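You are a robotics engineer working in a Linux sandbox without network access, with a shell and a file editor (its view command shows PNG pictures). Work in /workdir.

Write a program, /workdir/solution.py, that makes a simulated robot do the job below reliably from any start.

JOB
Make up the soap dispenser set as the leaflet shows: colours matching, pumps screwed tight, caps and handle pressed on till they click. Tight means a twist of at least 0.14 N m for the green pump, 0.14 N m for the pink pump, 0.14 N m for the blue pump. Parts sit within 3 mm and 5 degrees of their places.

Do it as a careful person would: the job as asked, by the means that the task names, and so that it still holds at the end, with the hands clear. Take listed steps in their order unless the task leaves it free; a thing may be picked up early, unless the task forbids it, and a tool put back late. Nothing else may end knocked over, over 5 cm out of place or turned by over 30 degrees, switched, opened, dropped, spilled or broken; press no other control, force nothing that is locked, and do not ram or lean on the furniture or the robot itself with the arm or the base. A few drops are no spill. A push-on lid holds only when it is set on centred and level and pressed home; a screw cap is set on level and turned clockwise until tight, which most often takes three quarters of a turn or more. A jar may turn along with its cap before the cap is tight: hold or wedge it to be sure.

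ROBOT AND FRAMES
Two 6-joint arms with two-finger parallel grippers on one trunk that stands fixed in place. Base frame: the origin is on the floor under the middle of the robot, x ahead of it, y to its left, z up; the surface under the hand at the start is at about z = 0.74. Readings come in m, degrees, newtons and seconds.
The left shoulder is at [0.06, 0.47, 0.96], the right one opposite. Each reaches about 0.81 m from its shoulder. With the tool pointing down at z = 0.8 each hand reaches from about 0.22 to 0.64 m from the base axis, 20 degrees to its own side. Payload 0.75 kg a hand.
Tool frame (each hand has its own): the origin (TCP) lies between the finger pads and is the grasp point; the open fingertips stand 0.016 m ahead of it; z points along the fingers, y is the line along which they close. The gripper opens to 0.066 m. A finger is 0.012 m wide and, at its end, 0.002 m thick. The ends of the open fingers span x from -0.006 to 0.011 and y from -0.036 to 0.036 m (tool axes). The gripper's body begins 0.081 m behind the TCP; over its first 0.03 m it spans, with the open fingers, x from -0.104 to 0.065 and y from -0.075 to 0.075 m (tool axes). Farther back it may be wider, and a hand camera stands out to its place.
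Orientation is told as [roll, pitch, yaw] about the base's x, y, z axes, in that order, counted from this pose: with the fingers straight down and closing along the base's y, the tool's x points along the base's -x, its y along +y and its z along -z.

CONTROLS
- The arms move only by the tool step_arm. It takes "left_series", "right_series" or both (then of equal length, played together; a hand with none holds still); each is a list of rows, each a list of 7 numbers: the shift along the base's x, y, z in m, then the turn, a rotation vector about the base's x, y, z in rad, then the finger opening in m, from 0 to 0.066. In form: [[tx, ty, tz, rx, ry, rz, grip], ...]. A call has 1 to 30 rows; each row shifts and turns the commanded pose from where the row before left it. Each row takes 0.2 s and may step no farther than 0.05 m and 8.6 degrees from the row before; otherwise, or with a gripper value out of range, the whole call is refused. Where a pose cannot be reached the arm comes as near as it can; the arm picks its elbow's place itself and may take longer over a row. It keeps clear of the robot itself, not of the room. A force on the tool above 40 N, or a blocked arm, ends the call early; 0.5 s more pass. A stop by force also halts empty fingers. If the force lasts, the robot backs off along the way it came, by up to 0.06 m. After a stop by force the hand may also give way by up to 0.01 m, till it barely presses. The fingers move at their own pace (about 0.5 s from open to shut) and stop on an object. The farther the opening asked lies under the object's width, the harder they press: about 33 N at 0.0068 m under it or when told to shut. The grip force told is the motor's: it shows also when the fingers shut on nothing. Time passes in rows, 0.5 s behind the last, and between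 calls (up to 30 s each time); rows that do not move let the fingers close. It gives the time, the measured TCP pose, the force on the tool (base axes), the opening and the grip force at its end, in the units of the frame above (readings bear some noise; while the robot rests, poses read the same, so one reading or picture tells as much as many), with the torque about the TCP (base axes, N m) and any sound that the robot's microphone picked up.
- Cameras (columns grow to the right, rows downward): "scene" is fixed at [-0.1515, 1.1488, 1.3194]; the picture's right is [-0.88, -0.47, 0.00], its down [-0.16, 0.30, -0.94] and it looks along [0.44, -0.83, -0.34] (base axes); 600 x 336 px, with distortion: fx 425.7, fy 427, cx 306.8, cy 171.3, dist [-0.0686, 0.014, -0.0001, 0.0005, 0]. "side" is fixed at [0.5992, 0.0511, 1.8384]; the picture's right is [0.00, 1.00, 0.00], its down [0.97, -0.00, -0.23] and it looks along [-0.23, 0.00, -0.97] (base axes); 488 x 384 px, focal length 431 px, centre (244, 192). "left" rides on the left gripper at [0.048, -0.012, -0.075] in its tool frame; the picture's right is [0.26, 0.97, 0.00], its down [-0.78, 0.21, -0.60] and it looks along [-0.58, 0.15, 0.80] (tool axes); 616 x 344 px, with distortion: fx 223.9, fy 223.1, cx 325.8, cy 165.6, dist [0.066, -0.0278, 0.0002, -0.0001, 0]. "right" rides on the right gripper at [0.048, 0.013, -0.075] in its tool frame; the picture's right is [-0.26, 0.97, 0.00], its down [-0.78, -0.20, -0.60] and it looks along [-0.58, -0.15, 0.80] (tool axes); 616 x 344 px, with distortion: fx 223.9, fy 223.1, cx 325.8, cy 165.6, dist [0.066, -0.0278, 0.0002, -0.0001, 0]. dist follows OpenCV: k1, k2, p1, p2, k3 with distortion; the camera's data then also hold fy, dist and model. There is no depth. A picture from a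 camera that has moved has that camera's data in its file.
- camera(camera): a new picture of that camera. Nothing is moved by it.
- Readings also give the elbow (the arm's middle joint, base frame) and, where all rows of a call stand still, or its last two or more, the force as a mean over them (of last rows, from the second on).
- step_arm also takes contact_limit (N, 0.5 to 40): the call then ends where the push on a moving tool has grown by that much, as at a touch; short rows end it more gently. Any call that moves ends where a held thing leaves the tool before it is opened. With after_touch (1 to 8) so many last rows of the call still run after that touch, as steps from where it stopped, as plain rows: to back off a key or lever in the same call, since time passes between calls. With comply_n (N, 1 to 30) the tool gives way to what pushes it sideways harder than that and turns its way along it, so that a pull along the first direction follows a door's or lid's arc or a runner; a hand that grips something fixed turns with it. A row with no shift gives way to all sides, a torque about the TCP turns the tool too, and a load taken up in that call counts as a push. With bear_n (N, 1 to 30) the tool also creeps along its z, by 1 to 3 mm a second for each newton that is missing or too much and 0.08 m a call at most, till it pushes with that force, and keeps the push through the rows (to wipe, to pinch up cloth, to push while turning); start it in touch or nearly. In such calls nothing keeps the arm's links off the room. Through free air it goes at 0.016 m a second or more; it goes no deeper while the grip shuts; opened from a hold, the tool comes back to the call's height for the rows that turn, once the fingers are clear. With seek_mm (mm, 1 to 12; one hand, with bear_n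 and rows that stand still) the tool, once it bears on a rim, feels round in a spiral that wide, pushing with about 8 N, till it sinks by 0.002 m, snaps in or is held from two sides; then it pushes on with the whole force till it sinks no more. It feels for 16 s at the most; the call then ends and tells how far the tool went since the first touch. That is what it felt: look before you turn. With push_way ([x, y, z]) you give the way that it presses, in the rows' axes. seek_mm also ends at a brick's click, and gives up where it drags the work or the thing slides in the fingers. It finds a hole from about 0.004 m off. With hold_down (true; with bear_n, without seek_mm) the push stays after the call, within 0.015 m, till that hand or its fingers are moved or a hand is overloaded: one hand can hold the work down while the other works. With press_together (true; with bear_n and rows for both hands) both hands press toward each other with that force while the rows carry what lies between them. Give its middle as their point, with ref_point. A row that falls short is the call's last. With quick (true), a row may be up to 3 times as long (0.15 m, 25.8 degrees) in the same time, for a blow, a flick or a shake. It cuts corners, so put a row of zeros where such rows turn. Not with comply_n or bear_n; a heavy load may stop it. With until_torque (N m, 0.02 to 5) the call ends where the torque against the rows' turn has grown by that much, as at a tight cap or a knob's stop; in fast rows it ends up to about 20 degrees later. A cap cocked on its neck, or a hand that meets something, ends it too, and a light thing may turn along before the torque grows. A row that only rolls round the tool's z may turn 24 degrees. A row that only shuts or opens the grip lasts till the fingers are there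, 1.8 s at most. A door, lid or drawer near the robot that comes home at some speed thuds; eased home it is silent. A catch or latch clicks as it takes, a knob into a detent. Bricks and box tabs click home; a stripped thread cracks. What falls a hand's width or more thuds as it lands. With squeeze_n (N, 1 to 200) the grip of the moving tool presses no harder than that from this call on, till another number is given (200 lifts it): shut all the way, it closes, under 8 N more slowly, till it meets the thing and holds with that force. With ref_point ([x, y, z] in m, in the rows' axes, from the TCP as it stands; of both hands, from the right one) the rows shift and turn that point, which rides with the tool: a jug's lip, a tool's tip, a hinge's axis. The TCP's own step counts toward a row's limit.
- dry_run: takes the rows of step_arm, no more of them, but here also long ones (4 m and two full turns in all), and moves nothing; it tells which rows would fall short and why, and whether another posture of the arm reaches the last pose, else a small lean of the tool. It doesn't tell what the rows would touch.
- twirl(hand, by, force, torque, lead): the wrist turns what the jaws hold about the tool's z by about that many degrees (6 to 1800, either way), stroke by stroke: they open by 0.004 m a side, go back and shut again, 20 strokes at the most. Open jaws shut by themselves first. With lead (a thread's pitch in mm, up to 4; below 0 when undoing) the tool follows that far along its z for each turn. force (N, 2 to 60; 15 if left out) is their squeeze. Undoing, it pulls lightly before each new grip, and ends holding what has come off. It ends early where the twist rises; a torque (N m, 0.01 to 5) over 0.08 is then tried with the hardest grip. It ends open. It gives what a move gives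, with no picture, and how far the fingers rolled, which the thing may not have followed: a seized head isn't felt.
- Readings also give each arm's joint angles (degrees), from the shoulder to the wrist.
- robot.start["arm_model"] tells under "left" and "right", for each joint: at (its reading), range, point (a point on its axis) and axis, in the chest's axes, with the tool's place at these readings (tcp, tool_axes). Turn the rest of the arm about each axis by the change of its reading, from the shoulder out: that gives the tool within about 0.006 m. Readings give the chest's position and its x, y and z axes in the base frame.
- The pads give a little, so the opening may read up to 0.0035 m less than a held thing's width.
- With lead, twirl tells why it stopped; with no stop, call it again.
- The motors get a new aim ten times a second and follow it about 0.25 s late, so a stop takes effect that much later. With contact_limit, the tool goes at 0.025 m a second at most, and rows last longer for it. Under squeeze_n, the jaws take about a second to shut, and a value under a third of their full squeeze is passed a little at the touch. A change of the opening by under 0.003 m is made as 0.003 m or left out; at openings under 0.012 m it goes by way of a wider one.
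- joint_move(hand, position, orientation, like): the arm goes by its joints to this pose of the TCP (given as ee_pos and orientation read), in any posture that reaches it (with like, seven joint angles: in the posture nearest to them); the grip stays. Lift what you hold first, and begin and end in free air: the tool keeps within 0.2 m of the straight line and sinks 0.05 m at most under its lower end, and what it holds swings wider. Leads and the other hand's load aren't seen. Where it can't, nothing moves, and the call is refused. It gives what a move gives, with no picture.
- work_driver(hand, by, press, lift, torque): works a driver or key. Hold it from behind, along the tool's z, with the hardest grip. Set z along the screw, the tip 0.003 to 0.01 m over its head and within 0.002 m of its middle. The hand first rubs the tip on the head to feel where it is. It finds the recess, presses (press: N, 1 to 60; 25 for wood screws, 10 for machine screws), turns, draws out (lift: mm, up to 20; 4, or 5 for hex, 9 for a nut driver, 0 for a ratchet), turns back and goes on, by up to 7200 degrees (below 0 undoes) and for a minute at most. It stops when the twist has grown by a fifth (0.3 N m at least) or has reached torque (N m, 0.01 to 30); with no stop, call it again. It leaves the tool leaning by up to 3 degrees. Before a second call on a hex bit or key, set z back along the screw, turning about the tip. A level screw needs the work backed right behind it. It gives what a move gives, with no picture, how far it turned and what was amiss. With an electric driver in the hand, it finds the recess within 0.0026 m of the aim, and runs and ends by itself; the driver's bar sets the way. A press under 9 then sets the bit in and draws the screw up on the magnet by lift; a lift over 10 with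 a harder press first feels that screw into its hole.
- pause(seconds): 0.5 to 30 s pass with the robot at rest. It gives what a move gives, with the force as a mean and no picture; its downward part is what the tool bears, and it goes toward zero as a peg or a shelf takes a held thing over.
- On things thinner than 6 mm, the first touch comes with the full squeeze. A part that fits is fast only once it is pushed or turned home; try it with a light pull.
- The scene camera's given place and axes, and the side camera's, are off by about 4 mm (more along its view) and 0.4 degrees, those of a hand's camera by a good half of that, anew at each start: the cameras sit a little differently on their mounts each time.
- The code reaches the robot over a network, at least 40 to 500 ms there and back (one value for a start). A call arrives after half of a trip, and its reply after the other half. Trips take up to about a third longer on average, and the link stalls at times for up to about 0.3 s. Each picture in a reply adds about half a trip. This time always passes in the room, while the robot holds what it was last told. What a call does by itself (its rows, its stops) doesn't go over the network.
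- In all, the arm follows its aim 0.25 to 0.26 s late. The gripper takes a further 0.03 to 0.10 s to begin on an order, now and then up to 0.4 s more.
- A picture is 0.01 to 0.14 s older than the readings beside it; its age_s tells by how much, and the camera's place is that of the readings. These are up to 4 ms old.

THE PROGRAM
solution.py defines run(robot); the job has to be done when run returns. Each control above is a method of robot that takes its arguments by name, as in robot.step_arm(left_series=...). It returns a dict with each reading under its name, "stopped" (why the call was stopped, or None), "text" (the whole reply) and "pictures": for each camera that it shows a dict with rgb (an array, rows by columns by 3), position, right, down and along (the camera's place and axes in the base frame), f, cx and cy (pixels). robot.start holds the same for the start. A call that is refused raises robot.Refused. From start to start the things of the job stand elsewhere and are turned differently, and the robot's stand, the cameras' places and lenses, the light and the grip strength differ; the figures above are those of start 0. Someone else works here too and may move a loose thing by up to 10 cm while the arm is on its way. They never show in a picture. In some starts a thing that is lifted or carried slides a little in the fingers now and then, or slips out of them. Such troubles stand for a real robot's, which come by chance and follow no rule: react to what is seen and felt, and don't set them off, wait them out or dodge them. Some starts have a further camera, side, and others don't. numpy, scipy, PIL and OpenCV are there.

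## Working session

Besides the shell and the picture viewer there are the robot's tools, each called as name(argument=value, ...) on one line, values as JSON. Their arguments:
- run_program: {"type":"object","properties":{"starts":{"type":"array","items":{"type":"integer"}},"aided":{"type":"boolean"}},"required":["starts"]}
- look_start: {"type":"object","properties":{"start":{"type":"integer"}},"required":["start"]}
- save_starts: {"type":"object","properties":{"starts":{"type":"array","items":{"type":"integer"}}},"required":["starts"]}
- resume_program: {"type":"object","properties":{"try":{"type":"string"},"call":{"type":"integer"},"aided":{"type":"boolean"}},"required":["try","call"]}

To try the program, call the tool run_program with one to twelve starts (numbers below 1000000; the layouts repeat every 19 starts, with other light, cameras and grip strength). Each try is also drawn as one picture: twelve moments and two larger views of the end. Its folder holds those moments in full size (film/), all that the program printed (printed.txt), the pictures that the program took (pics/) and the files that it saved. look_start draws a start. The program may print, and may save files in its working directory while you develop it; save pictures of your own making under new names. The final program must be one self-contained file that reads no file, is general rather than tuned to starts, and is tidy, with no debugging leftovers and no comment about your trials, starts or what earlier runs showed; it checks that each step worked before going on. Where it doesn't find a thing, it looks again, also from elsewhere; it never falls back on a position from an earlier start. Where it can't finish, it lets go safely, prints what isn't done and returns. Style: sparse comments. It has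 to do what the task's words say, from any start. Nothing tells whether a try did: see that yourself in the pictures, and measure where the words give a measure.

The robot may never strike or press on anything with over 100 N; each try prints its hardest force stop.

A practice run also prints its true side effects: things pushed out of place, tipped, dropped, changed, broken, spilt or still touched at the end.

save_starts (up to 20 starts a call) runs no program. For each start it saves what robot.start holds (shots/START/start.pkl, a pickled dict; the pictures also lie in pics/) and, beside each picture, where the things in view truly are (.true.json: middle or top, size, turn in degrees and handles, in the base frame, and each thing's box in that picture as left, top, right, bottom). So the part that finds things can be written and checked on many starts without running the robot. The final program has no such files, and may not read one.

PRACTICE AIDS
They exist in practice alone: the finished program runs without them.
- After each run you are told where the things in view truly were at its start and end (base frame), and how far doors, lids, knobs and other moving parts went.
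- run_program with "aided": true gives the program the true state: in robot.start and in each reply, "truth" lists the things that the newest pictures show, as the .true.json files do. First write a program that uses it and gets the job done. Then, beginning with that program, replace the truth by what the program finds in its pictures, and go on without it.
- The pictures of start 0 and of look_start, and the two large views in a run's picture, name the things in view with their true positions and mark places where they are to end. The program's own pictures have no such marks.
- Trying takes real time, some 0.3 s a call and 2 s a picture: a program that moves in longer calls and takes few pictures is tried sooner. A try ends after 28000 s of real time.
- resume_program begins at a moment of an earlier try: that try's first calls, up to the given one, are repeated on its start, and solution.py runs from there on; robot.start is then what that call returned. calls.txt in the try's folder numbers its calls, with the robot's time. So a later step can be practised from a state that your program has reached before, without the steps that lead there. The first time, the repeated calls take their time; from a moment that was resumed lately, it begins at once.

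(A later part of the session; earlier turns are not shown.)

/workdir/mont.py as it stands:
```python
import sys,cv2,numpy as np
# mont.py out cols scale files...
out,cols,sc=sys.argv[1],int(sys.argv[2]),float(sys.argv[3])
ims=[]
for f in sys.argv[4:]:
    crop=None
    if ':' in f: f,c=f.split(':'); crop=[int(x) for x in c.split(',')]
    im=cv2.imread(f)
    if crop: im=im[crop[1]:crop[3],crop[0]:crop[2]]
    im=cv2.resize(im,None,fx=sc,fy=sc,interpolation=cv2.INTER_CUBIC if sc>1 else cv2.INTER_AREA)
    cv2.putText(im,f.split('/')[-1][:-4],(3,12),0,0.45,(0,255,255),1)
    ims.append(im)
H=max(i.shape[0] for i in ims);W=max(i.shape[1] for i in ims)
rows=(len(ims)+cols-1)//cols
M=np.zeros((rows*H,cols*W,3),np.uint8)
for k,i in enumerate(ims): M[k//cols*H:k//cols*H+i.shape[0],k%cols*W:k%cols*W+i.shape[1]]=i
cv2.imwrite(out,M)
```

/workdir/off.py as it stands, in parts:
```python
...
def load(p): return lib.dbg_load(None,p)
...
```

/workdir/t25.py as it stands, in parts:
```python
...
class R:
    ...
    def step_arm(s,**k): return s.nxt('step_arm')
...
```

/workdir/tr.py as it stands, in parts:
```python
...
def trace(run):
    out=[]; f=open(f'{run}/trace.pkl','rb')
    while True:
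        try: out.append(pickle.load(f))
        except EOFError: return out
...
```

```bash
cd /workdir && cat dev/p1_kin.py dev/p3_shape.py dev/p4_parts.py
```

```text
"""Makes up the soap dispenser set: bottles, pumps, caps, price ticket, handle."""
import itertools
from collections import namedtuple
from contextlib import suppress

import cv2
import numpy as np
from scipy.spatial.transform import Rotation
import pickle, time, os, sys  # DBG
np.set_printoptions(linewidth=200, suppress=True, precision=2)  # DBG
def dbg(*a): print(*a, file=open(os.environ.get('DBGLOG', 'log.txt'), 'a'))  # DBG

MM = 1e-3
DEG = np.pi / 180
EX, EY, EZ = np.eye(3)
OPEN = 0.066


class Trouble(Exception):
    """A step did not work out."""


# ---------------------------------------------------------------- poses

def rot(vector):
    return cv2.Rodrigues(np.asarray(vector, float))[0]


def rotvec(matrix):
    return Rotation.from_matrix(matrix[:3, :3]).as_rotvec()


def pose(position=(0, 0, 0), axes=None):
    T = np.eye(4)
    T[:3, 3] = position
    if axes is not None:
        T[:3, :3] = axes
    return T


def turn(axis, angle):
    return pose(axes=rot(np.asarray(axis) * angle))


def inv(T):
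    return pose(-T[:3, :3].T @ T[:3, 3], T[:3, :3].T)


def apply(T, points):
    return np.asarray(points) @ T[:3, :3].T + T[:3, 3]


def nudge(T, twist):
    """Shift a pose and turn it about its own origin, both in the outer axes."""
    return pose(T[:3, 3] + twist[:3], rot(twist[3:]) @ T[:3, :3])


def between(A, B):
    """The twist that nudges A onto B."""
    return np.r_[B[:3, 3] - A[:3, 3], rotvec(B[:3, :3] @ A[:3, :3].T)]


def small(twist):
    return pose(twist[:3], rot(twist[3:]))


def adjoint(T):
    """Carries a twist in the axes of T over to the base frame and its origin."""
    A = np.kron(np.eye(2), T[:3, :3])
    A[:3, 3:] = np.cross(T[:3, 3], T[:3, :3].T).T
    return A


def spread(shift, angle):
    """Standard deviations of a twist from millimetres and degrees."""
    return np.r_[np.ones(3) * shift * MM, np.ones(3) * angle * DEG]


def raised(T, height):
    return pose(EZ * height) @ T


def norm(v):
    return np.linalg.norm(v, axis=-1)


def unit(v):
    return v / np.maximum(norm(v), 1e-12)[..., None]


def wrap(angle):
    return (angle + np.pi) % (2 * np.pi) - np.pi


def heading(T):
    return np.arctan2(T[1, 0] - T[0, 1], T[0, 0] + T[1, 1])


def lean(T):
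    return np.arccos(np.clip(T[2, 2], -1, 1))


# ---------------------------------------------------------------- arms

DOWN = np.diag([-1.0, 1.0, -1.0])
JOINTS = [0, 1, 3, 4, 5, 6]
# How far each joint trails its aim by friction, and sags; the rates are per N m of gravity torque.
LAG = np.array([0.26, 0.1, 0.2, 0.1, 0.08, 0.24]) * DEG
LAG_RATE = np.array([0, 0.105, 0.07, 0, 0, 0]) * DEG
SAG_RATE = np.array([0, 0.2, 0.13, 0.7, 1.0, 0]) * DEG
STIFFNESS = np.array([50.0, 265.0, 227.0, 45.0, 40.0, 10.0])
DRAG = 0.7  # newtons that it takes to slide a lightly pressed part


def about_y(a):
    c, s = np.cos(a), np.sin(a)
    return np.array([[c, 0, s], [0, 1.0, 0], [-s, 0, c]])


def about_z(a):
    c, s = np.cos(a), np.sin(a)
    return np.array([[c, -s, 0], [s, c, 0], [0, 0, 1.0]])


class Chain:
    """Kinematics of one arm: waist, shoulder, elbow and a three-axis wrist."""

    def __init__(self, model, chest):
        points = apply(chest, model["point"])
        self.shoulder = points[1]
        self.upper = norm(points[3] - points[1])
        self.fore = norm(points[5] - points[3])
        self.hand = norm(apply(chest, model["tcp"]) - points[5])
        rise = points[3] - points[1]
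        outward = unit((points[5] - points[1])[:2])
        self.crook = np.arctan2(rise[:2] @ outward, rise[2]) - model["at"][1] * DEG
        self.low, self.high = np.array(model["range"])[JOINTS].T * DEG

    def frames(self, q):
        A = about_z(q[0])
        B = A @ about_y(q[1] + q[2])
        C = B @ about_z(q[3])
        R = C @ about_y(q[4]) @ about_z(q[5])
        elbow = self.shoulder + A @ about_y(q[1] + self.crook)[:, 2] * self.upper
        wrist = elbow + B[:, 2] * self.fore
        axes = np.array([A[:, 2], A[:, 1], A[:, 1], B[:, 2], C[:, 1], R[:, 2]])
        return pose(wrist + R[:, 2] * self.hand, R), elbow, wrist, axes

    def forward(self, q):
        return self.frames(q)[0]

    def jacobian(self, q):
        T, elbow, wrist, axes = self.frames(q)
        pivots = np.array([self.shoulder, self.shoulder, elbow, wrist, wrist, wrist])
        return np.vstack([np.cross(axes, T[:3, 3] - pivots).T, axes.T])

    def gravity(self, q):
        T, elbow, wrist, axes = self.frames(q)
        pivots = np.array([self.shoulder, self.shoulder, elbow, wrist, wrist, wrist])
        weights = [((self.shoulder + elbow) / 2, 7.8, 2), ((elbow + wrist) / 2, 7.4, 4), (wrist + 0.08 * T[:3, 2], 6.9, 6)]
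        return sum((np.cross(point - pivots, -EZ * newtons) * axes).sum(1) * (np.arange(6) < joints)
                   for point, newtons, joints in weights)

    def inverse(self, T, margin=0.0):
        """Joint angles for a tool pose, or None where it is out of reach."""
        w = T[:3, 3] - T[:3, 2] * self.hand - self.shoulder
        c = (w @ w - self.upper ** 2 - self.fore ** 2) / (2 * self.upper * self.fore)
        if abs(c) > 0.995:
            return None
        bend = np.arccos(c)
        slope = np.arctan2(np.hypot(w[0], w[1]), w[2])
        slope -= np.arctan2(self.fore * np.sin(bend), self.upper + self.fore * c)
        waist = np.arctan2(w[1], w[0])
        M = (about_z(waist) @ about_y(slope + bend)).T @ T[:3, :3]
        q = np.array([waist, slope - self.crook, bend + self.crook, np.arctan2(M[1, 2], M[0, 2]),
                      np.arccos(np.clip(M[2, 2], -1, 1)), np.arctan2(M[2, 1], -M[2, 0])])
        if (q < self.low + margin).any() or (q > self.high - margin).any():
            return None
        return q


# ---------------------------------------------------------------- shapes (sizes given in mm)

class Box:
    def __init__(self, stuff, x, y, z, traced=True):
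        self.stuff, self.traced = stuff, traced
        low, high = np.sort(np.array([x, y, z], float)).T * MM
        self.place, self.half = pose((low + high) / 2), (high - low) / 2
        self.reach = norm(self.half)

    def hit(self, eye, rays):
        rays = np.where(np.abs(rays) < 1e-9, 1e-9, rays)
        a, b = (-self.half - eye) / rays, (self.half - eye) / rays
        enter, leave = np.minimum(a, b).max(1), np.maximum(a, b).min(1)
        return np.where((enter <= leave) & (enter > 0), enter, np.inf)

    def distance(self, points):
        d = np.abs(points) - self.half
        return norm(np.maximum(d, 0)) + np.minimum(d.max(-1), 0)

    def skin(self):
        return np.stack(np.meshgrid(*[(-1, 0, 1)] * 3), -1).reshape(-1, 3) * self.half

    def outline(self, eye, step):
        """Points and tangents of the silhouette as seen from eye."""
        points, tangents = [np.zeros((0, 3))], [np.zeros((0, 3))]
        for k in range(3):
            i, j = (k + 1) % 3, (k + 2) % 3
            count = int(2 * self.half[k] / step)
            for si, sj in ((1, 1), (1, -1), (-1, 1), (-1, -1)):
                if count and (si * eye[i] > self.half[i]) != (sj * eye[j] > self.half[j]):
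                    p = np.zeros((count, 3))
                    p[:, i], p[:, j] = si, sj
                    p[:, k] = (2 * np.arange(count) + 1) / count - 1
                    points.append(p * self.half)
                    tangents.append(np.tile(np.eye(3)[k], (count, 1)))
        return np.vstack(points), np.vstack(tangents)


class Cone:
    """A cylinder or a cut cone between two points; a bare number is a height on the z axis."""

    def __init__(self, stuff, a, b, radius, end_radius=None, traced=True):
        self.stuff, self.traced = stuff, traced
        a, b = (np.array([0, 0, p] if np.isscalar(p) else p, float) * MM for p in (a, b))
        z = unit(b - a)
        y = unit(np.cross(z, EX))
        self.place = pose((a + b) / 2, np.array([np.cross(y, z), y, z]).T)
        self.half = norm(b - a) / 2
        end_radius = radius if end_radius is None else end_radius
        self.radius = (radius + end_radius) / 2 * MM
        self.taper = (end_radius - radius) * MM / (2 * self.half)
        self.reach = np.hypot(self.half, max(radius, end_radius) * MM)

    def hit(self, eye, rays):
        r, k = self.radius + self.taper * eye[2], self.taper
        dz = np.where(np.abs(rays[:, 2]) < 1e-9, 1e-9, rays[:, 2])
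        a = rays[:, 0] ** 2 + rays[:, 1] ** 2 - (k * dz) ** 2 + 1e-12
        b = rays[:, :2] @ eye[:2] - r * k * dz
        root = b * b - a * (eye[:2] @ eye[:2] - r * r)
        t = (-b - np.sqrt(np.maximum(root, 0))) / a
        best = np.where((root > 0) & (t > 0) & (np.abs(eye[2] + t * dz) <= self.half), t, np.inf)
        end = np.sign(eye[2]) * self.half
        t = (end - eye[2]) / dz
        inside = norm(eye[:2] + t[:, None] * rays[:, :2]) <= self.radius + k * end
        return np.minimum(best, np.where(inside & (t > 0), t, np.inf))

    def distance(self, points):
        z = points[..., 2]
        side = norm(points[..., :2]) - self.radius - self.taper * np.clip(z, -self.half, self.half)
        end = np.abs(z) - self.half
        return np.hypot(np.maximum(side, 0), np.maximum(end, 0)) + np.minimum(np.maximum(side, end), 0)

    def skin(self):
        z, angle = np.meshgrid(np.linspace(-self.half, self.half, int(self.half / 0.012) + 2),
                               np.linspace(0, 2 * np.pi, 8 if self.radius > 7 * MM else 3, endpoint=False))
        r = self.radius + self.taper * z
        return np.stack([r * np.cos(angle), r * np.sin(angle), z], -1).reshape(-1, 3)

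    def outline(self, eye, step):
        points, tangents = [np.zeros((0, 3))], [np.zeros((0, 3))]
        off, level = norm(eye[:2]), self.radius + self.taper * eye[2]
        count = int(2 * self.half / step + 0.5)
        if count and off > abs(level):
            z = ((2 * np.arange(count) + 1) / count - 1) * self.half
            for sign in (1, -1):
                angle = np.arctan2(eye[1], eye[0]) + sign * np.arccos(level / off)
                out = np.array([np.cos(angle), np.sin(angle), 0])
                points.append(np.outer(self.radius + self.taper * z, out) + np.outer(z, EZ))
                tangents.append(np.tile(EZ + self.taper * out, (count, 1)))
        for sign in (1, -1):
            r = self.radius + sign * self.taper * self.half
            angle = np.linspace(0, 2 * np.pi, int(2 * np.pi * r / step) + 3, endpoint=False)
            out = np.c_[np.cos(angle), np.sin(angle), 0 * angle]
            out = out[(out @ eye > level) != (sign * eye[2] > self.half)]
            points.append(out * r + EZ * sign * self.half)
            tangents.append(np.cross(EZ, out))
        return np.vstack(points), np.vstack(tangents)


# ---------------------------------------------------------------- the set
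# The board's frame lies on its surface under the carrier's middle hole, x away from the pocket.

COLOURS = ("green", "pink", "blue")
ROUND = ("bottle", "pump", "cap")
HOLE_Y = {"green": 58.0, "pink": 0.0, "blue": -58.0}
LEG_Y, ROD = 98.0, 6.0
RACK_X, RACK_Y, RACK_TOP = 110.0, (-200.0, -275.0, -350.0), 88.0
TICKET_STAND, HANDLE_STAND = (150.0, 20.0), (145.0, 270.0)
FLOOR, PUMP_SEAT, COLLAR, THREAD = 6 * MM, 92.7 * MM, 16.8 * MM, 5.5 * MM
SLOT_X, SLOT_DEPTH, HOLE_DEPTH = -37.8 * MM, 14 * MM, 28 * MM


def board_solids():
    solids = [Box("board", (-105, 255), (-450, 450), (-9, 0)),
              Box("wood", (80, 140), (-390, -160), (80, RACK_TOP)),
              Box("wood", (80, 140), (-390, -380), (0, 80)),
              Box("wood", (80, 140), (-170, -160), (0, 80))]
    (tx, ty), (hx, hy) = TICKET_STAND, HANDLE_STAND
    for s in (1, -1):
        solids += [Box("wood", (tx + s * 2, tx + s * 9.5), (ty - 25, ty + 25), (0, 8)),
                   Box("wood", (hx - 13.3, hx + 13.3), (hy + s * (LEG_Y - 13.3), hy + s * (LEG_Y + 13.3)), (0, 30))]
    return solids


def surround_solids():
    """The table, and the room behind the board that the leaflet takes."""
    return [Box("none", (-300, 700), (-900, 900), (-60, -9))] + [
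        Box("none", (x, 600), (-380, 380), (0, z)) for x, z in ((280, 50), (315, 110), (355, 180), (400, 280))]


def carrier_solids():
    solids = [Box("wood", (-44.8, 32.8), (-107.7, 107.7), (0.5, 6)),
              Box("wood", (-32.8, 32.8), (-90.8, 90.8), (6, 34)),
              Box("wood", (-42.5, -32), (-38, 38), (6, 20))]
    solids += [Cone("hole", (0, y, 33.9), (0, y, 34.05), 25.4) for y in HOLE_Y.values()]
    return solids + [Box("wood", (-7.1, 7.1), (s * 90, s * 105), (6, 34)) for s in (1, -1)]


def bottle_solids(colour):
    return [Cone(colour, 0.5, 3, 23, 24.7), Cone(colour, 3, 85, 24.7), Cone(colour, 85, 90, 24.7, 22.7),
            Cone(colour, 90, 93, 22.7, 17), Cone(colour, 93, 106, 16.8), Cone("hole", 105.9, 106.05, 14)]


def pump_solids(colour):
    """The origin is in the middle of the collar's lower rim; the nozzle points along -x."""
    return [Cone(colour, 0, 16.8, 20.3), Cone(colour, 16.8, 24, 16, 15.4), Cone("white", 24, 40, 6),
            Cone("white", 40, 49.5, 10.5), Box("white", (-14.5, -8), (-4.5, 4.5), (42, 48.5), traced=False),
            Cone("grey", -16, 0, 11, traced=False), Cone("grey", -30, -16, 3, 11, traced=False),
            Cone("grey", -77, -30, 2.5, traced=False)]


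def cap_solids(colour):
    return [Cone(colour, 0.3, 34.2, 17.8), Cone(colour, 34.2, 37, 17.8, 15), Cone("hole", 0.25, 0.4, 16.2)]


def ticket_solids():
    return [Box("ticket", (-1.5, 1.5), (-34.8, 34.8), (0.3, 42))]


def handle_solids():
    solids = [Cone("wood", (0, -44, 180.5), (0, 44, 180.5), 8.8)]
    for s in (1, -1):
        solids += [Cone("steel", (0, s * 44, 180.5), (0, s * 86, 180.5), 3),
                   Cone("steel", (0, s * 86, 180.5), (0, s * LEG_Y, 167), 4, traced=False),
                   Cone("steel", (0, s * LEG_Y, 0), (0, s * LEG_Y, 167), 3)]
    return solids


def resting(height, tilt, headings):
    return pose(EZ * height * MM, about_y(tilt * DEG)), np.array(headings) * DEG


# The ways in which a part can rest on a flat surface, with the headings at which each is looked for.
RESTS = {"bottle": [resting(25, 90, range(0, 360, 15)), resting(0, 0, [0])],
         "cap": [resting(18, 90, range(0, 360, 30)), resting(0, 0, [0]), resting(37, 180, [0])],
         "pump": [resting(20.3, 90, range(0, 360, 15)), resting(19.8, 77, range(0, 360, 15))],
         "handle": [resting(3, 88.2, range(0, 360, 6))],
         "carrier": [resting(0, 0, range(-42, 43, 6))],
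         "ticket": []}

# One finger in tool axes, y counted from the pad: three convex pieces, and three straight edges.
FINGER = [np.array(piece) * MM for piece in (
    [(8, -0.3, 15), (-0.6, -0.3, 15), (8.3, 1.7, 17.3), (-0.6, 1.7, 17), (-24.3, 6.1, -51), (-26, 7, -62),
     (-26, 27, -62), (18.4, 21.4, -31), (18.4, 4, -31), (15, 27, -62)],
    [(15 + 11.5 * np.cos(a), y, -50 + 12 * np.sin(a)) for a in np.linspace(-1.5, 1.5, 7) for y in (6, 16.5, 27)],
    [(x, y, z) for x in (-24, 18.5) for y in (7, 27) for z in (-57, -76)])]
FINGER_EDGES = [((8.02, -0.26, 14.87), (-0.57, -0.34, 14.81), np.linspace(0.25, 0.75, 4)),
                ((-0.57, -0.34, 14.81), (-24.22, 6.09, -51.29), np.linspace(0.05, 0.85, 24)),
                ((8.32, 1.61, 17.31), (18.42, 21.39, -31.38), np.linspace(0.05, 0.7, 16))]
# The gripper's body, its cameras and the wrist as balls: x, y, z, radius.
PALM = np.array([(x, y, -76, 4) for x in (-18, 18) for y in range(-72, 73, 12)] + [(0, y, -96, 23) for y in range(-54, 55, 18)]
                + [(46, y, -92, 22) for y in (-16, 16)] + [(x, y, -116, 24) for x in (-84, -52) for y in (-10, 10)]
                + [(0, 0, z, 46) for z in (-135, -170, -205)]) * MM
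PLINTH = Box("none", (-500, 150), (-700, 700), (0, 860), traced=False)


def finger_pieces(width):
    return [(piece + EY * width / 2) * (1, side, 1) for piece in FINGER for side in (1, -1)]


def finger_points(width):
    """Points along the fingers' long edges, their backs and their knuckles."""
    edges = [np.linspace(FINGER[0][i], FINGER[0][j], 7) for i, j in ((0, 8), (1, 4), (2, 7), (3, 6))]
    points = np.vstack(edges + [(edges[2] + edges[3]) / 2, FINGER[1][2:9:3], FINGER[1][9:]])
    return np.vstack([(points + EY * width / 2) * (1, side, 1) for side in (1, -1)])
```

```bash
cd /workdir && cat dev/p6_world.py
```

```text
# ---------------------------------------------------------------- what is where

class Belief:
    """One Gaussian over the arms' errors and the poses of all things."""

    def __init__(self):
        self.x, self.P = np.zeros(0), np.zeros((0, 0))

    def reserve(self, deviations):
        slots = slice(len(self.x), len(self.x) + 6)
        self.x, self.P = np.pad(self.x, (0, 6)), np.pad(self.P, (0, 6))
        self.P[slots, slots] = np.diag(np.square(deviations))
        return slots


class Thing:
    """A rigid body that rides on a parent: the board, another part or a hand."""

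    def __init__(self, belief, kind, solids, colour=None):
        self.belief, self.kind, self.solids, self.colour = belief, kind, solids, colour
        self.name = f"{colour} {kind}" if colour in COLOURS else kind
        self.slots = belief.reserve(np.zeros(6))
        self.parent = self.local = None
        self.typical = {"ticket": 0.7, "handle": 0.8}.get(kind, 0.9)  # the share of its outline that a picture bears out
        self.skin = np.vstack([apply(solid.place, solid.skin()) for solid in solids])

    @property
    def known(self):
        return self.local is not None and (not isinstance(self.parent, Thing) or self.parent.known)

    def rides_on(self, other):
        return self is other or isinstance(self.parent, Thing) and self.parent.rides_on(other)

    def place(self, postures=None):
        T = self.local @ small(self.belief.x[self.slots])
        return self.parent.place(postures) @ T if self.parent else T

    def motion(self, postures=None):
        """How the body moves, as a twist in the base frame, with each number of the belief."""
        S = self.parent.motion(postures) if self.parent else np.zeros((6, len(self.belief.x)))
        S[:, self.slots] = adjoint(self.place(postures))
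        return S

    def put(self, parent, local, deviations, about=None):
        self.parent, self.local = parent, local
        self.belief.x[self.slots] = self.belief.P[self.slots] = self.belief.P[:, self.slots] = 0
        self.loosen(deviations, about)

    def forget(self):
        self.put(None, None, np.zeros(6))

    def loosen(self, deviations, about=None):
        A = np.eye(6) if about is None else adjoint(inv(self.place()) @ about)
        self.belief.P[self.slots, self.slots] += A * np.square(deviations) @ A.T

    def attach(self, parent):
        """Ride on another parent from now on, without moving."""
        T, F = self.place(), np.eye(len(self.belief.x))
        F[self.slots] = adjoint(inv(T)) @ (self.motion() - parent.motion())
        self.belief.P = F @ self.belief.P @ F.T
        self.belief.x[self.slots] = 0
        self.parent, self.local = parent, inv(parent.place()) @ T


class Hand(Arm):
    """An arm whose true pose differs from its readings by joint, base and tool errors."""

    def __init__(self, link, side, belief):
        super().__init__(link, side)
        self.belief, self.sign = belief, 1 if side == "left" else -1
        self.joint_slots = belief.reserve(np.array([0.8, 0.6, 0.6, 2.0, 2.0, 2.2]) * DEG)
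        self.base_slots = belief.reserve(spread((3, 3, 1.5), (0.3, 0.4, 0)))
        self.tool_slots = belief.reserve(spread((0.5, 0.5, 0.7), (0.12, 0.12, 0)))
        view = View(link.read["pictures"][side])
        self.nominal = inv(self.chain.forward(self.q)) @ view.told
        fits = [fit_mount(view, self.nominal, self.width, 4 * MM * way) for way in np.r_[[0 * EX], np.eye(3), -np.eye(3)]]
        self.mount = max(fits, key=lambda fit: fit[1])[0]
        for piece in finger_pieces(self.width):
            view.blank(view.clear, self.mount, piece)
        self.open_view, self.tint = view, BOARD_TINT

    def base(self):
        return pose(self.chain.shoulder) @ small(self.belief.x[self.base_slots]) @ pose(-self.chain.shoulder)

    def place_at(self, q):
        x = self.belief.x
        return self.base() @ self.chain.forward(q + x[self.joint_slots]) @ small(x[self.tool_slots])

    def place(self, postures=None):
        return self.place_at(postures[self.side] if postures else self.q)

    def motion(self, postures=None):
        q = postures[self.side] if postures else self.q
        T, S = self.place_at(q), np.zeros((6, len(self.belief.x)))
        S[:, self.joint_slots] = adjoint(pose(T[:3, 3])) @ self.chain.jacobian(q + self.belief.x[self.joint_slots])
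        S[:, self.base_slots] = adjoint(pose(self.chain.shoulder))
        S[:, self.tool_slots] = adjoint(T)
        return S

    def solve(self, T, spare=0.0):
        """The joint readings at which the tool truly is at T, with spare room to the limits; or None."""
        x = self.belief.x
        q = self.chain.inverse(inv(self.base()) @ T @ inv(small(x[self.tool_slots])), -5 * DEG)
        if q is None:
            return None
        q = q - x[self.joint_slots]
        room = min((q - self.chain.low).min(), (self.chain.high - q).min(), q[4] - 8 * DEG, q[2] - self.chain.crook - 6 * DEG)
        return q if room > spare + 0.5 * DEG else None

    def balls(self, q, points=np.zeros((0, 3))):
        """Palm, forearm and further points in tool axes as x, y, z, radius."""
        _, elbow, wrist, _ = self.chain.frames(q)
        return np.vstack([np.c_[apply(self.place_at(q), np.r_[PALM[:, :3], points]), np.pad(PALM[:, 3], (0, len(points)))],
                          np.c_[np.linspace(wrist, elbow, 7), np.full(7, 0.045)]])


class Shot:
    """A picture from a hand's camera and both arms' postures at that time."""

    def __init__(self, hand, picture, hands):
        self.hand, self.view = hand, View(picture, hand.tint)
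        self.postures = {other.side: other.q for other in hands}
        self.number = hand.link.calls  # DBG
        q = hand.q
        J = hand.chain.jacobian(q) * spread(1, 0.2)[:, None] ** -1
        miss = between(hand.chain.forward(q), self.view.told @ inv(hand.nominal)) / spread(1, 0.2)
        self.postures[hand.side] = q + np.linalg.solve(J.T @ J + np.eye(6) / DEG ** 2, J.T @ miss)
        camera, other = self.camera, hands[hands[0] is hand]
        own, bodies = ([apply(arm.place(self.postures), piece) for piece in finger_pieces(arm.width)] for arm in (hand, other))
        bodies += [centre + 1.2 * radius * np.r_[np.eye(3), -np.eye(3)] for *centre, radius in other.balls(other.q)]
        self.view.hide(camera, own + [points for points in bodies if apply(inv(camera), points)[:, 2].min() > 0.01])

    @property
    def camera(self):
        return self.hand.place(self.postures) @ self.hand.mount


class World:
    """Keeps the belief in step with the pictures by fitting the things' outlines."""

    def __init__(self, link):
        self.link, self.belief = link, Belief()
        self.hands = [Hand(link, side, self.belief) for side in ("left", "right")]
        self.board = Thing(self.belief, "board", board_solids())
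        self.carrier = Thing(self.belief, "carrier", carrier_solids(), "wood")
        self.ticket = Thing(self.belief, "ticket", ticket_solids(), "ticket")
        self.handle = Thing(self.belief, "handle", handle_solids(), "wood")
        self.bottles, self.pumps, self.caps = (
            {colour: Thing(self.belief, kind, solids(colour), colour) for colour in COLOURS}
            for kind, solids in (("bottle", bottle_solids), ("pump", pump_solids), ("cap", cap_solids)))
        self.things = [self.board, self.carrier, self.ticket, self.handle,
                       *self.bottles.values(), *self.pumps.values(), *self.caps.values()]

    def placed(self, postures=None):
        places = [(thing, thing.place(postures)) for thing in self.things if thing.known]
        return [(thing, solid, T @ solid.place) for thing, T in places for solid in thing.solids] + [(self.board, PLINTH, PLINTH.place)]

    def seat(self, thing):
        """What a part sits on in the finished set, and where."""
        if thing.kind == "pump":
            return self.bottles[thing.colour], pose(EZ * PUMP_SEAT)
        if thing.kind == "cap":
            return self.pumps[thing.colour], pose(EZ * COLLAR)
        return self.carrier, pose((SLOT_X * (thing is self.ticket), HOLE_Y.get(thing.colour, 0) * MM, FLOOR))

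    def shoot(self, hand):
        return Shot(hand, self.link.call("camera", camera=hand.side)["pictures"][hand.side], self.hands)

    def match(self, shot, trust):
        """Outline misses in pixels, their slopes over the belief, search spans, weights and owners."""
        camera, placed = shot.camera, self.placed(shot.postures)
        edges = Edges(shot.view, camera, placed)
        owners = np.array([self.things.index(thing) for thing, _, _ in placed])[edges.solid]
        pull = np.c_[edges.normal, np.cross(edges.point, edges.normal)] / norm(edges.point - camera[:3, 3])[:, None]
        eye_motion = shot.hand.motion(shot.postures)
        J = -pull @ eye_motion
        for index in np.unique(owners):
            J[owners == index] += pull[owners == index] @ self.things[index].motion(shot.postures)
        doubt = np.sqrt(np.abs((J @ self.belief.P * J).sum(1))) * shot.view.focal[0]
        span = 2.5 + trust * np.minimum(3 * doubt + 1, 26)
        edges.measure(shot.view, camera, span)
        jitter = -pull @ np.c_[eye_motion[:, shot.hand.joint_slots] * 0.05 * DEG, np.eye(6, 3) * 0.2 * MM]
        weight = edges.found / (1 + np.bincount(edges.solid, minlength=1)[edges.solid] / 15)
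        scale = 1 / edges.per_pixel
        return edges.shift * scale, np.c_[J, jitter] * scale[:, None], span, weight, owners

    def fit(self, shots, trusts=(1, 0.6, 0.3, 0.1, 0)):
        """Update the belief. Returns for each thing how many outline points were due and how many were met."""
        belief, prior = self.belief, self.belief.x
        n = len(prior)
        for trust in trusts:
            matches = [self.match(shot, trust) for shot in shots]
            left = [miss for miss, *_ in matches]
            for tight in (0.8, 0.5, 0.3, 0.3):
                H, b, jitters = np.zeros((n, n)), np.zeros(n), []
                for (miss, J, span, weight, _), rest in zip(matches, left):
                    weighted = J.T * (weight / (0.2 * span) ** 2 / (1 + (rest / (tight * span)) ** 2) ** 2)
                    A, g = weighted @ J, weighted @ miss
                    jitter = np.linalg.solve(A[n:, n:] + np.eye(9), np.c_[A[n:, :n], g[n:]])
                    H += A[:n, :n] - A[:n, n:] @ jitter[:, :n]
                    b += g[:n] - A[:n, n:] @ jitter[:, n]
                    jitters.append(jitter)
                P = np.linalg.solve(np.eye(n) + belief.P @ H, belief.P)
                step = prior + P @ (b + H @ (belief.x - prior)) - belief.x
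                left = [miss - J @ np.r_[step, jitter[:, n] - jitter[:, :n] @ step]
                        for (miss, J, *_), jitter in zip(matches, jitters)]
            belief.x = belief.x + step
        belief.P = (P + P.T) / 2
        owners = np.hstack([match[4] for match in matches])
        met = np.hstack([(match[3] > 0) & (np.abs(rest) < 1.2) for match, rest in zip(matches, left)])
        seen = {thing: (np.sum(owners == index), np.sum(met[owners == index])) for index, thing in enumerate(self.things)}
        dbg_fit(self, shots, seen)  # DBG
        return seen

    def best_fit(self, thing, shots, starts, deviations, about=None):
        """Fit from several poses of a thing on its parent, and keep the one that the pictures bear out best."""
        belief, kept, results = self.belief, (self.belief.x, self.belief.P), []
        for local in starts:
            belief.x, belief.P = map(np.copy, kept)
            thing.put(thing.parent, local, deviations, about)
            seen = self.fit(shots, (1, 1, 0.6, 0.3, 0.1, 0))
            results.append((seen[thing][1] / (seen[thing][0] + 10), seen, local, belief.x, belief.P))
        _, seen, thing.local, belief.x, belief.P = max(results, key=lambda result: result[0])
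        return seen

    def find_board(self, shots):
        """Slide a plan of the grey board with its wooden fittings over a plan made from the pictures."""
        cell = 0.006
        grid = np.mgrid[0:1:cell, -0.95:0.95:cell, 0.76:0.77:1][..., 0].transpose(1, 2, 0)
        plan = np.zeros(grid.shape[:2], np.float32)
        for shot in shots:
            view = shot.view
            grey = (view.saturation < 0.2) & (view.light > 0.45 * np.median(view.light[view.clear > 0]))
            plan += sample((view.masks["wood"] - grey) * view.clear, view.project(shot.camera, grid))
        plan = np.clip(plan, -2, 2)
        patch = np.mgrid[-0.18:0.33:cell, -0.53:0.53:cell, 0:1][..., 0].transpose(1, 2, 0)
        board, *fittings = [solid for solid in self.board.solids + self.carrier.solids if solid.stuff != "hole"]
        best = (-np.inf, None)
        for yaw in np.arange(-30, 31, 1.5) * DEG:
            local = (patch @ about_z(yaw))[..., :2]
            outside = [(np.abs(local - solid.place[:2, 3]) - solid.half[:2]).max(-1) for solid in [board] + fittings]
            nearest = np.min(outside[1:], 0)
            wood = np.minimum(-outside[0], nearest)
            template = np.where(wood < 0, outside[0] < 0.04, np.where(wood < 0.04, -1, -0.2))
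            score = cv2.matchTemplate(plan, np.float32(template), cv2.TM_CCORR)
            i, j = np.unravel_index(score.argmax(), score.shape)
            if score[i, j] > best[0]:
                best = score[i, j], pose([*(grid[i, j] - patch[0, 0])[:2], 0.749], about_z(yaw))
        return best[1]

    def search(self, thing, shots):
        """Resting poses on the board or the table, best first, that put the thing on its colour in the pictures."""
        board, maps = self.board.place(), []
        for shot in shots:
            view, camera = shot.view, shot.camera
            bare = np.median(view.light[(view.saturation < 0.2) & (view.clear > 0)])
            label = (view.saturation < 0.3) & (view.light > 1.2 * bare)
            any_part = np.max([label] + [view.masks[colour] for colour in (thing.colour, *COLOURS)], 0)
            evidence = (view.masks[thing.colour] + any_part - 1) * view.clear
            for _, solid, T in self.placed(shot.postures):
                beside = np.ones_like(evidence)
                view.blank(beside, camera, apply(T, solid.skin()), 6)
                if solid.stuff == thing.colour:
                    evidence *= beside
                elif solid.stuff == "wood":
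                    evidence = np.maximum(evidence, evidence * beside)
                elif solid.stuff == "board" and thing.colour == "wood":
                    evidence *= 1 - beside
            maps.append((evidence, view, camera))

        def votes(points):
            return np.array([sample(evidence, view.project(camera, apply(board, points))) for evidence, view, camera in maps])

        inner = np.vstack([apply(solid.place, solid.skin() * 0.85) for solid in thing.solids if solid.stuff == thing.colour])
        inner = inner[::len(inner) // 40 * 2 + 1]
        spots = np.mgrid[-0.16:0.34:0.005, -0.66:0.66:0.005, 0:1].reshape(3, -1).T
        spots[:, 2] = -9 * MM * (self.board.solids[0].distance(spots - self.board.solids[0].place[:3, 3]) > MM)
        results = []
        for rest, headings in RESTS[thing.kind]:
            middle, found = apply(rest, inner).mean(0), []
            centred = votes(spots + EZ * middle[2])
            near = spots[(centred.max(0) > 0.5) & (centred.sum(0) > -0.5)]
            for yaw in headings if len(near) else []:
                T = turn(EZ, yaw) @ pose(-middle * (1, 1, 0)) @ rest
                cast_votes = votes(near[:, None] + apply(T, inner))
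                score = cast_votes.mean(2).sum(0) / (np.abs(cast_votes).mean(2).sum(0) + 0.4)
                score *= np.sqrt(np.maximum(cast_votes.max(0), 0).mean(1))
                found.append((score.max(), pose(near[score.argmax()]) @ T))
            results += sorted(found, key=lambda entry: -entry[0])[:4]
        dbg('search', thing.name, [(round(float(s), 2), *(T[:3, 3] / MM).round().tolist(), round(lean(T) / DEG)) for s, T in results[:3]])  # DBG
        return [T for score, T in results if score > max(0.25, 0.75 * max(score for score, _ in results))]

    def locate(self, thing, shots, guesses=()):
        """Find a loose part anew in these pictures, at rest or at a guessed pose; tells whether that worked."""
        belief, best = self.belief, (0, None)
        thing.forget()
        kept = belief.P
        for T in self.search(thing, shots) + [inv(self.board.place()) @ T for T in guesses]:
            belief.P = np.zeros_like(kept)
            self.lay(thing, T, 6)
            due, met = self.fit(shots)[thing]
            merit = met / (due + 10) + 0.04 * (lean(T) < 20 * DEG)
            if merit > max(0.6 * thing.typical, best[0]):
                best = merit, inv(self.board.place()) @ thing.place()
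        belief.P = kept
        thing.forget()
        if best[0]:
            self.lay(thing, best[1], 3)
        return thing.known

    def lay(self, thing, T, doubt):
        """Take a part to lie loose at T, give or take some millimetres."""
        thing.put(self.board, T, spread(0.1, 0.1))
        turned = thing.kind not in ROUND or abs(T[2, 2]) < 0.9
        propped = apply(T, thing.skin)[:, 2].min() > 3 * MM or thing.kind == "pump"
        deviations = doubt * spread((1, 1, 0.05 + 0.5 * propped), (0.5 * propped, 0.5 * propped, 1.5 * turned))
        thing.loosen(deviations, pose(apply(thing.place(), thing.skin.mean(0))))

    def take_stock(self, shots):
        """Find the board and what stands in its fittings; tells whether the pictures bear it out."""
        for hand in self.hands:
            views = [shot.view for shot in shots if shot.hand is hand]
            for _ in range(2):
                hand.tint = np.median([view.neutral_tint() for view in views], 0)
                for view in views:
                    view.balance(hand.tint)
        self.board.put(None, self.find_board(shots), spread((15, 15, 2), (0.05, 0.05, 2)))
        self.carrier.put(self.board, pose(), spread((1, 1, 0), (0, 0, 0.5)))
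        self.ticket.put(self.board, pose(np.r_[TICKET_STAND, 0] * MM), spread((0.5, 2, 0.1), (0.1, 1, 1)))
        self.handle.put(self.board, pose(np.r_[HANDLE_STAND, 0] * MM), spread((0.5, 0.5, 0.1), (0.1, 1, 0.2)))
        seen = self.fit(shots, (1, 1, 0.8, 0.6, 0.45, 0.3, 0.2, 0.1, 0))
        seats = [np.array([RACK_X, y, RACK_TOP]) * MM for y in RACK_Y]
        for colour, pump in self.pumps.items():
            collars = [apply(self.board.place(), seat + pump.skin[:16] * 0.8) for seat in seats]
            votes = sum(sample(shot.view.masks[colour], shot.view.project(shot.camera, collars)).mean(1) for shot in shots)
            pump.put(self.board, pose(seats[votes.argmax()]), spread((1.5, 1.5, 0.3), 0.3))
        return all(seen[thing][1] > max(0.5 * seen[thing][0], 60) for thing in (self.board, self.carrier))
```

```bash
cd /workdir && ls runs | tail -14 && ls runs/032_start85/*.pkl && grep -n "CHECKPOINT\|TROUBLE" runs/032_start85/log.txt | head -20 && awk '/CHECKPOINT blue pump/{f=1} f{print; n++} n>62{exit}' runs/032_start85/log.txt | grep -v "settle" | cut -c1-220 | tail -28; cat tt.py; cat ck.py
```

```text
031_start77
031_start82
032_start122
032_start63
032_start78
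032_start79
032_start80
032_start81
032_start83
032_start85
032_start86
032_start87
032_start88
032_start89
runs/032_start85/ck_110.pkl
runs/032_start85/ck_14.pkl
runs/032_start85/ck_217.pkl
runs/032_start85/ck_308.pkl
runs/032_start85/ck_35.pkl
runs/032_start85/ck_82.pkl
runs/032_start85/trace.pkl
32:CHECKPOINT green bottle 14 time 39.6 21:41:38
59:CHECKPOINT pink bottle 35 time 107.2 21:43:51
108:CHECKPOINT blue bottle 82 time 224.0 21:48:25
141:CHECKPOINT green pump 110 time 288.4 21:50:24
241:CHECKPOINT pink pump 217 time 510.9 21:57:51
331:CHECKPOINT blue pump 308 time 692.4 22:03:15
398:TROUBLE 348 the blue pump is not in its place
609:TROUBLE 372 the blue pump was not found
807:TROUBLE 396 the blue pump was not found
1018:TROUBLE 419 the blue pump was not found
1228:TROUBLE 441 the blue pump was not found
1442:TROUBLE 464 the blue pump was not found
1663:TROUBLE 485 the blue pump was not found
1876:TROUBLE 509 the blue pump was not found
2098:TROUBLE 533 the blue pump was not found
fit 315 ['r', 'l', 'l'] boar:284/332 carr:83/86 tick:30/48 hand:168/258 grbo:25/29 pibo:32/42 blbo:85/101 grpu:80/89 pipu:48/51 pica:34/44
fit 315 ['r', 'l', 'l'] boar:275/323 carr:83/86 tick:30/48 hand:17/124 grbo:25/29 pibo:32/42 blbo:85/101 grpu:80/89 pipu:48/51 pica:34/44
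fit 315 ['r', 'l', 'l'] boar:270/318 carr:83/86 tick:30/48 hand:100/249 grbo:25/29 pibo:32/42 blbo:85/101 grpu:75/85 pipu:46/49 pica:34/44
fit 315 ['r', 'l', 'l'] boar:284/332 carr:83/86 tick:30/48 hand:167/256 grbo:25/29 pibo:32/42 blbo:85/101 grpu:80/89 pipu:48/51 pica:34/44
  truth handle true [ -0. 260.   6.] tilt 88 yaw -179.0 est-true [0.3 0.4 0.3] lean 88.1
plan blue pump 17 right tilt 0 
travel right 3 26 [ 516.88 -372.33  894.49] [ 1.28  0.87  1.92 -0.23 -0.21 -0.13]
fit 317 ['r'] boar:144/151 blpu:75/96
  truth blue pump true [ 110. -350.   74.] tilt 0 yaw -90.0 est-true [-0.5 -0.1  0.2] lean 0.3
gripped blue pump 0.0391 30.0 [ 0.1   0.21 -0.41  0.42  0.02  0.1 ]
travel right 2 17 [408.81 -80.12 976.55] [ 0.88 -1.02 -0.15 -0.03 -0.24 -0.44]
travel left 1 27 [320.9   25.02 995.45] [ 0.28 -0.53  1.48 -0.03 -0.21 -0.2 ]
fit 327 ['l', 'r'] boar:214/262 carr:49/51 tick:13/17 hand:14/22 grbo:15/23 pibo:29/35 blbo:89/94 grpu:40/41 pipu:38/40 blpu:102/135 grca:17/27 pica:6/6 blca:12/15
  truth blue pump true [  1. -59. 193.] tilt 1 yaw -60.0 est-true [-0.5  0.1 -0.4] lean 1.0
  truth carrier true [-7. -1. 17.] tilt 0 yaw -90.0 est-true [-0.4 -0.   0. ] lean 0.0
fit 333 ['l', 'r'] boar:177/216 carr:61/65 tick:14/21 grbo:10/10 pibo:17/37 blbo:68/80 grpu:36/40 pipu:38/43 blpu:63/109 grca:16/27 pica:6/6 blca:12/15
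  truth blue pump true [ -0. -59. 123.] tilt 1 yaw -60.0 est-true [-0.   0.1  0.3] lean 0.0
  truth carrier true [-7. -1. 17.] tilt 0 yaw -90.0 est-true [-0.5  0.1  0. ] lean 0.0
enter blue pump [-0.29 -0.63 -4.21] [0.7 1.6 2.5]
lower blue pump [0.53 0.65 7.64] [ 1.3 -0.3 12.9]
travel left 1 28 [ 300.  500. 1100.] [0.08 1.03 0.2  0.13 0.14 0.08]
travel right 2 25 [407.96 -80.64 932.02] [-1.7   0.04 -5.87 -0.25  0.1   0.28]
fit 344 ['r'] boar:59/68 carr:11/39 hand:12/13 grbo:7/7 pibo:22/24 blbo:0/28 grpu:28/29 pipu:43/49 blpu:0/52
confirm blue pump (np.int64(52), np.int64(0)) 0.0
  truth blue pump true [ 14. -62. 104.] tilt 12 yaw -88.0 est-true [-15.1   3.5 -13.8] lean 0.0
  truth carrier true [-7. -1. 17.] tilt 0 yaw -90.0 est-true [-0.3  0.5  0. ] lean 0.0
travel left 1 27 [347.82  44.38 955.72] [ 1.11  0.82 -2.53  0.37  0.03  0.04]
fit 348 ['l', 'r'] boar:132/181 carr:26/53 tick:9/18 hand:25/31 grbo:36/37 pibo:34/44 blbo:1/45 grpu:59/70 pipu:72/91 blpu:6/96 grca:15/15 blca:5/7
# tt.py run a b name... : truth per call
import pickle,sys,numpy as np
run,a,b,*names=sys.argv[1:]
f=open(f'runs/{run}/trace.pkl','rb')
while 1:
    try: n,name,args,rep=pickle.load(f)
    except EOFError: break
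    if n>int(b): break
    if n>=int(a):
        tr={t['name']:t for t in rep.get('truth') or []}; s='left' if 'left_series' in args else 'right'
        print(n,s[0] if name=='step_arm' else name[:3],*( [rep[s+'_ee_pos'],rep[s+'_wrist_force'],rep[s+'_width']] if name=='step_arm' else []),*[(np.round(np.array(t['centre'])*1000).astype(int).tolist(),t['tilt'],round(t['yaw'])) for k in names for nm,t in tr.items() if k in nm],rep.get('heard') or '')
# ck.py runs...: summary of aided runs
import sys,re,pickle,numpy as np
for run in sys.argv[1:]:
    L=open(f'{run}/log.txt').read().split('\n'); tr={}
    f=open(f'{run}/trace.pkl','rb'); fmax=0
    while True:
        try: n,name,a,r=pickle.load(f)
        except EOFError: break
        tr.update({t['name']:t for t in r.get('truth') or []})
        for s in ('left','right'):
            if s+'_wrist_force' in r: fmax=max(fmax,np.linalg.norm(r[s+'_wrist_force']))
    tilts={k:v.get('tilt') for k,v in tr.items() if v.get('tilt') and k not in('leaflet','orange lead') and 'plug' not in k}
    cy=tr.get('carrying handle',{}).get('yaw',-90)
    print(run[5:],'tilts',tilts,'labels',[round(tr[c+' bottle']['yaw']-cy) for c in('green','pink','blue') if c+' bottle' in tr],'fmax %.0f'%fmax,'clicks',sum('snap' in l or 'click' in l for l in L))
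    w=[re.findall(r'wedge (\w)\w+ (\S+?)\.0 (?:\[rel (\d+))?',l)[0] for l in L if l.startswith('wedge')]
    print('    wedge',' '.join(f'{a}{b}/{c}' for a,b,c in w),'| final',[round((tr[c+' pump']['yaw']-tr[c+' bottle']['yaw'])%360) for c in('green','pink','blue')])
    step=''; L=[l for l,p in zip(L,['']+L) if l!=p]
    for l in L:
        if l.startswith('CHECKPOINT'): step=' '.join(l.split()[1:3])
        if l.startswith(('TROUBLE','MISSING')) or (l.startswith('   !') and 'snap' not in l): print('    ',step,'|',l[:170])
```

```bash
cd /workdir && python3 tt.py 032_start85 333 348 "blue pump" "blue bottle" carrier | cut -c1-220; python3 mont.py m1.png 2 0.6 runs/032_start85/ov/0344r.jpg runs/032_start85/ov/0347l.jpg
```

```text
333 cam ([410, -79, 872], 1, -60) ([410, -80, 808], 0, 172) ([403, -21, 766], 0, -90) 
334 r [0.4075, -0.0729, 0.8922] [1.3, 1.0, 1.4] 0.0389 ([409, -78, 857], 1, -60) ([410, -80, 808], 0, 172) ([403, -21, 766], 0, -90) 
335 r [0.4076, -0.0738, 0.887] [1.1, 0.9, 1.6] 0.0389 ([409, -79, 852], 1, -60) ([410, -80, 808], 0, 172) ([403, -21, 766], 0, -90) 
336 r [0.4071, -0.0741, 0.8777] [0.7, 1.6, 2.5] 0.0389 ([409, -80, 842], 1, -60) ([410, -80, 808], 0, 172) ([403, -21, 766], 0, -90) 
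337 r [0.4078, -0.0729, 0.8751] [1.3, -0.3, 12.9] 0.0389 ([409, -79, 840], 1, -60) ([409, -79, 808], 1, 172) ([403, -21, 766], 0, -90) 
338 r [0.4081, -0.073, 0.8787] [3.3, 3.5, -2.6] 0.0389 ([410, -79, 843], 1, -60) ([409, -78, 811], 1, 172) ([403, -21, 766], 0, -90) 
339 r [0.4079, -0.0735, 0.8792] [0.8, 0.8, -3.1] 0.0629 ([404, -73, 846], 6, -59) ([406, -76, 815], 6, 172) ([403, -21, 766], 0, -90) 
340 r [0.4081, -0.0735, 0.9338] [-0.4, -0.3, -3.6] 0.0629 ([424, -82, 853], 12, -88) ([418, -81, 822], 12, 143) ([403, -21, 766], 0, -90) 
341 l [0.2974, 0.4986, 1.1001] [4.1, -0.6, 2.2] 0.0661 ([424, -82, 853], 12, -88) ([418, -81, 822], 12, 143) ([403, -21, 766], 0, -90) 
342 r [0.4045, -0.0731, 0.9346] [-1.2, -0.5, -0.2] 0.0629 ([424, -82, 853], 12, -88) ([418, -81, 822], 12, 143) ([403, -21, 766], 0, -90) 
343 r [0.4057, -0.074, 0.9273] [-1.2, -0.4, 1.2] 0.0499 ([424, -82, 853], 12, -88) ([418, -81, 822], 12, 143) ([403, -21, 766], 0, -90) 
344 cam ([424, -82, 853], 12, -88) ([418, -81, 822], 12, 143) ([403, -21, 766], 0, -90) 
345 r [0.4056, -0.0745, 0.9584] [-0.9, -0.5, -4.1] 0.0499 ([424, -82, 853], 12, -88) ([418, -81, 822], 12, 143) ([403, -21, 766], 0, -90) 
346 l [0.3527, 0.0523, 0.9536] [-0.4, 1.2, 1.1] 0.0661 ([424, -82, 853], 12, -88) ([418, -81, 822], 12, 143) ([403, -21, 766], 0, -90) 
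347 cam ([424, -82, 853], 12, -88) ([418, -81, 822], 12, 143) ([403, -21, 766], 0, -90) 
348 cam ([424, -82, 853], 12, -88) ([418, -81, 822], 12, 143) ([403, -21, 766], 0, -90) 
```

View /workdir/m1.png

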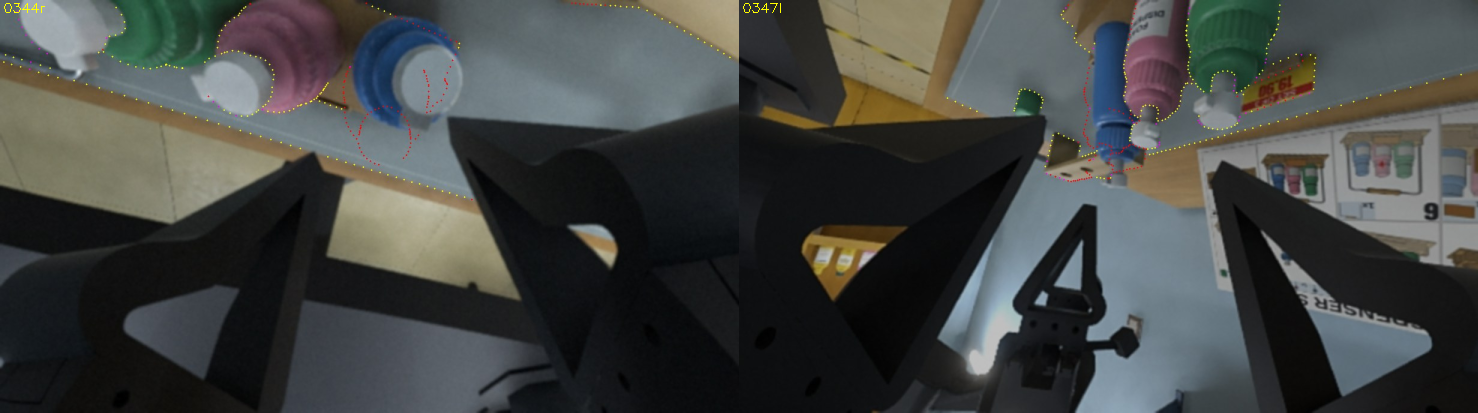

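```bash
cd /workdir && cat > t48.py <<'E'
import pickle,numpy as np
np.set_printoptions(precision=4,suppress=True,linewidth=160)
f=open('runs/032_start85/trace.pkl','rb')
while 1:
    n,name,args,rep=pickle.load(f)
    if n in (338,339): print(n,np.array(args['right_series']),rep['right_orientation'])
    if n==337: print(rep['right_orientation'],rep['right_gripper_force'])
    if n>340: break
E
python3 t48.py; cat dev/x_common.py dev/xc.py; sed -n 336,342p runs/032_start85/calls.txt | cut -c1-150
```

```text
[-0.3, -1.7, 45.1] 29.8
338 [[ 0.0042  0.0045  0.0282  0.0349 -0.0338  0.0016  0.    ]
 [ 0.      0.      0.      0.      0.      0.      0.    ]
 [ 0.      0.      0.      0.      0.      0.      0.    ]] [-0.3, -1.9, 45.1]
339 [[0.     0.     0.     0.     0.     0.     0.0629]
 [0.     0.     0.     0.     0.     0.     0.0629]
 [0.     0.     0.     0.     0.     0.     0.0629]] [-0.4, -1.8, 45.1]

def ori(r=0,p=0,y=0): return Rotation.from_euler('xyz',[r,p,y],degrees=True).as_matrix()@DOWN
def goto(a,p,R,fix=1,v=.035):
    T=pose(p,R); A=a.read_pose; d=between(A,T); q1=a.chain.inverse(T,.03)
    if q1 is None: dbg('unreachable',p); return False
    n=int(max(norm(d[:3])/v,abs(q1-a.q).max()/(7*DEG)))+1
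    path=[a.chain.inverse(nudge(A,d*t)) for t in np.arange(1,n+1)/n]
    if any(q is None for q in path) or abs(np.diff([a.q]+path,axis=0)).max()>.6: path=[a.q+(q1-a.q)*t for t in np.arange(1,n+1)/n]
    a.follow(path); es=[between(T,a.read_pose)]
    for i in range(fix): a.follow([q1]); es.append(between(T,a.read_pose))
    dbg('goto',a.side,np.array(p)*1e3,*[e[:3]*1e3 for e in es],es[-1][3:]/DEG); return True

def rep(h,*a): dbg(*a,'F',h.reading('wrist_force'),'T',h.reading('wrist_torque'),'w',h.width,'q6 %.0f lag6 %.1f'%(h.q[5]/DEG,(h.goal[5]-h.q[5])/DEG))
def tru(w,*names):
    t={t['name']:t for t in w.link.read['truth']}; return [(*[round(v*1000,1) for v in t[n]['centre']],t[n]['yaw'],t[n].get('tilt')) for n in names if n in t]
def tq(h,n=6):
    v=[]
    for _ in range(n): h.link.call('pause',seconds=.5); v.append(h.reading('wrist_torque')[2])
    return np.round(np.mean(v),3), np.round(np.std(v),3)
336 768.9 s step_arm
337 770.5 s step_arm
338 771.8 s step_arm
339 773.3 s step_arm
340 775.5 s step_arm
341 782.1 s step_arm
342 789.0 s step_arm
```

```bash
cd /workdir && cat > solution.py <<'E'
def run(robot):
    def go(tag, rows, **k):
        r = robot.step_arm(right_series=rows, **k); t = {t['name']: t for t in r['truth']}
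        print(tag, r['right_width'], r['right_gripper_force'], [([round(v*1000) for v in t[n]['centre']], t[n]['tilt']) for n in ('blue pump', 'blue bottle')])
    z = [0.0] * 6
    go('relax', [[0.0042, 0.0045, 0.0282, 0.0349, -0.0338, 0.0016, 0], z + [0], z + [0]])
    for w in (0.042, 0.046, 0.05, 0.056, 0.063):
        go('open', [z + [w]] * 3)
E
```

```text
(no output)
```

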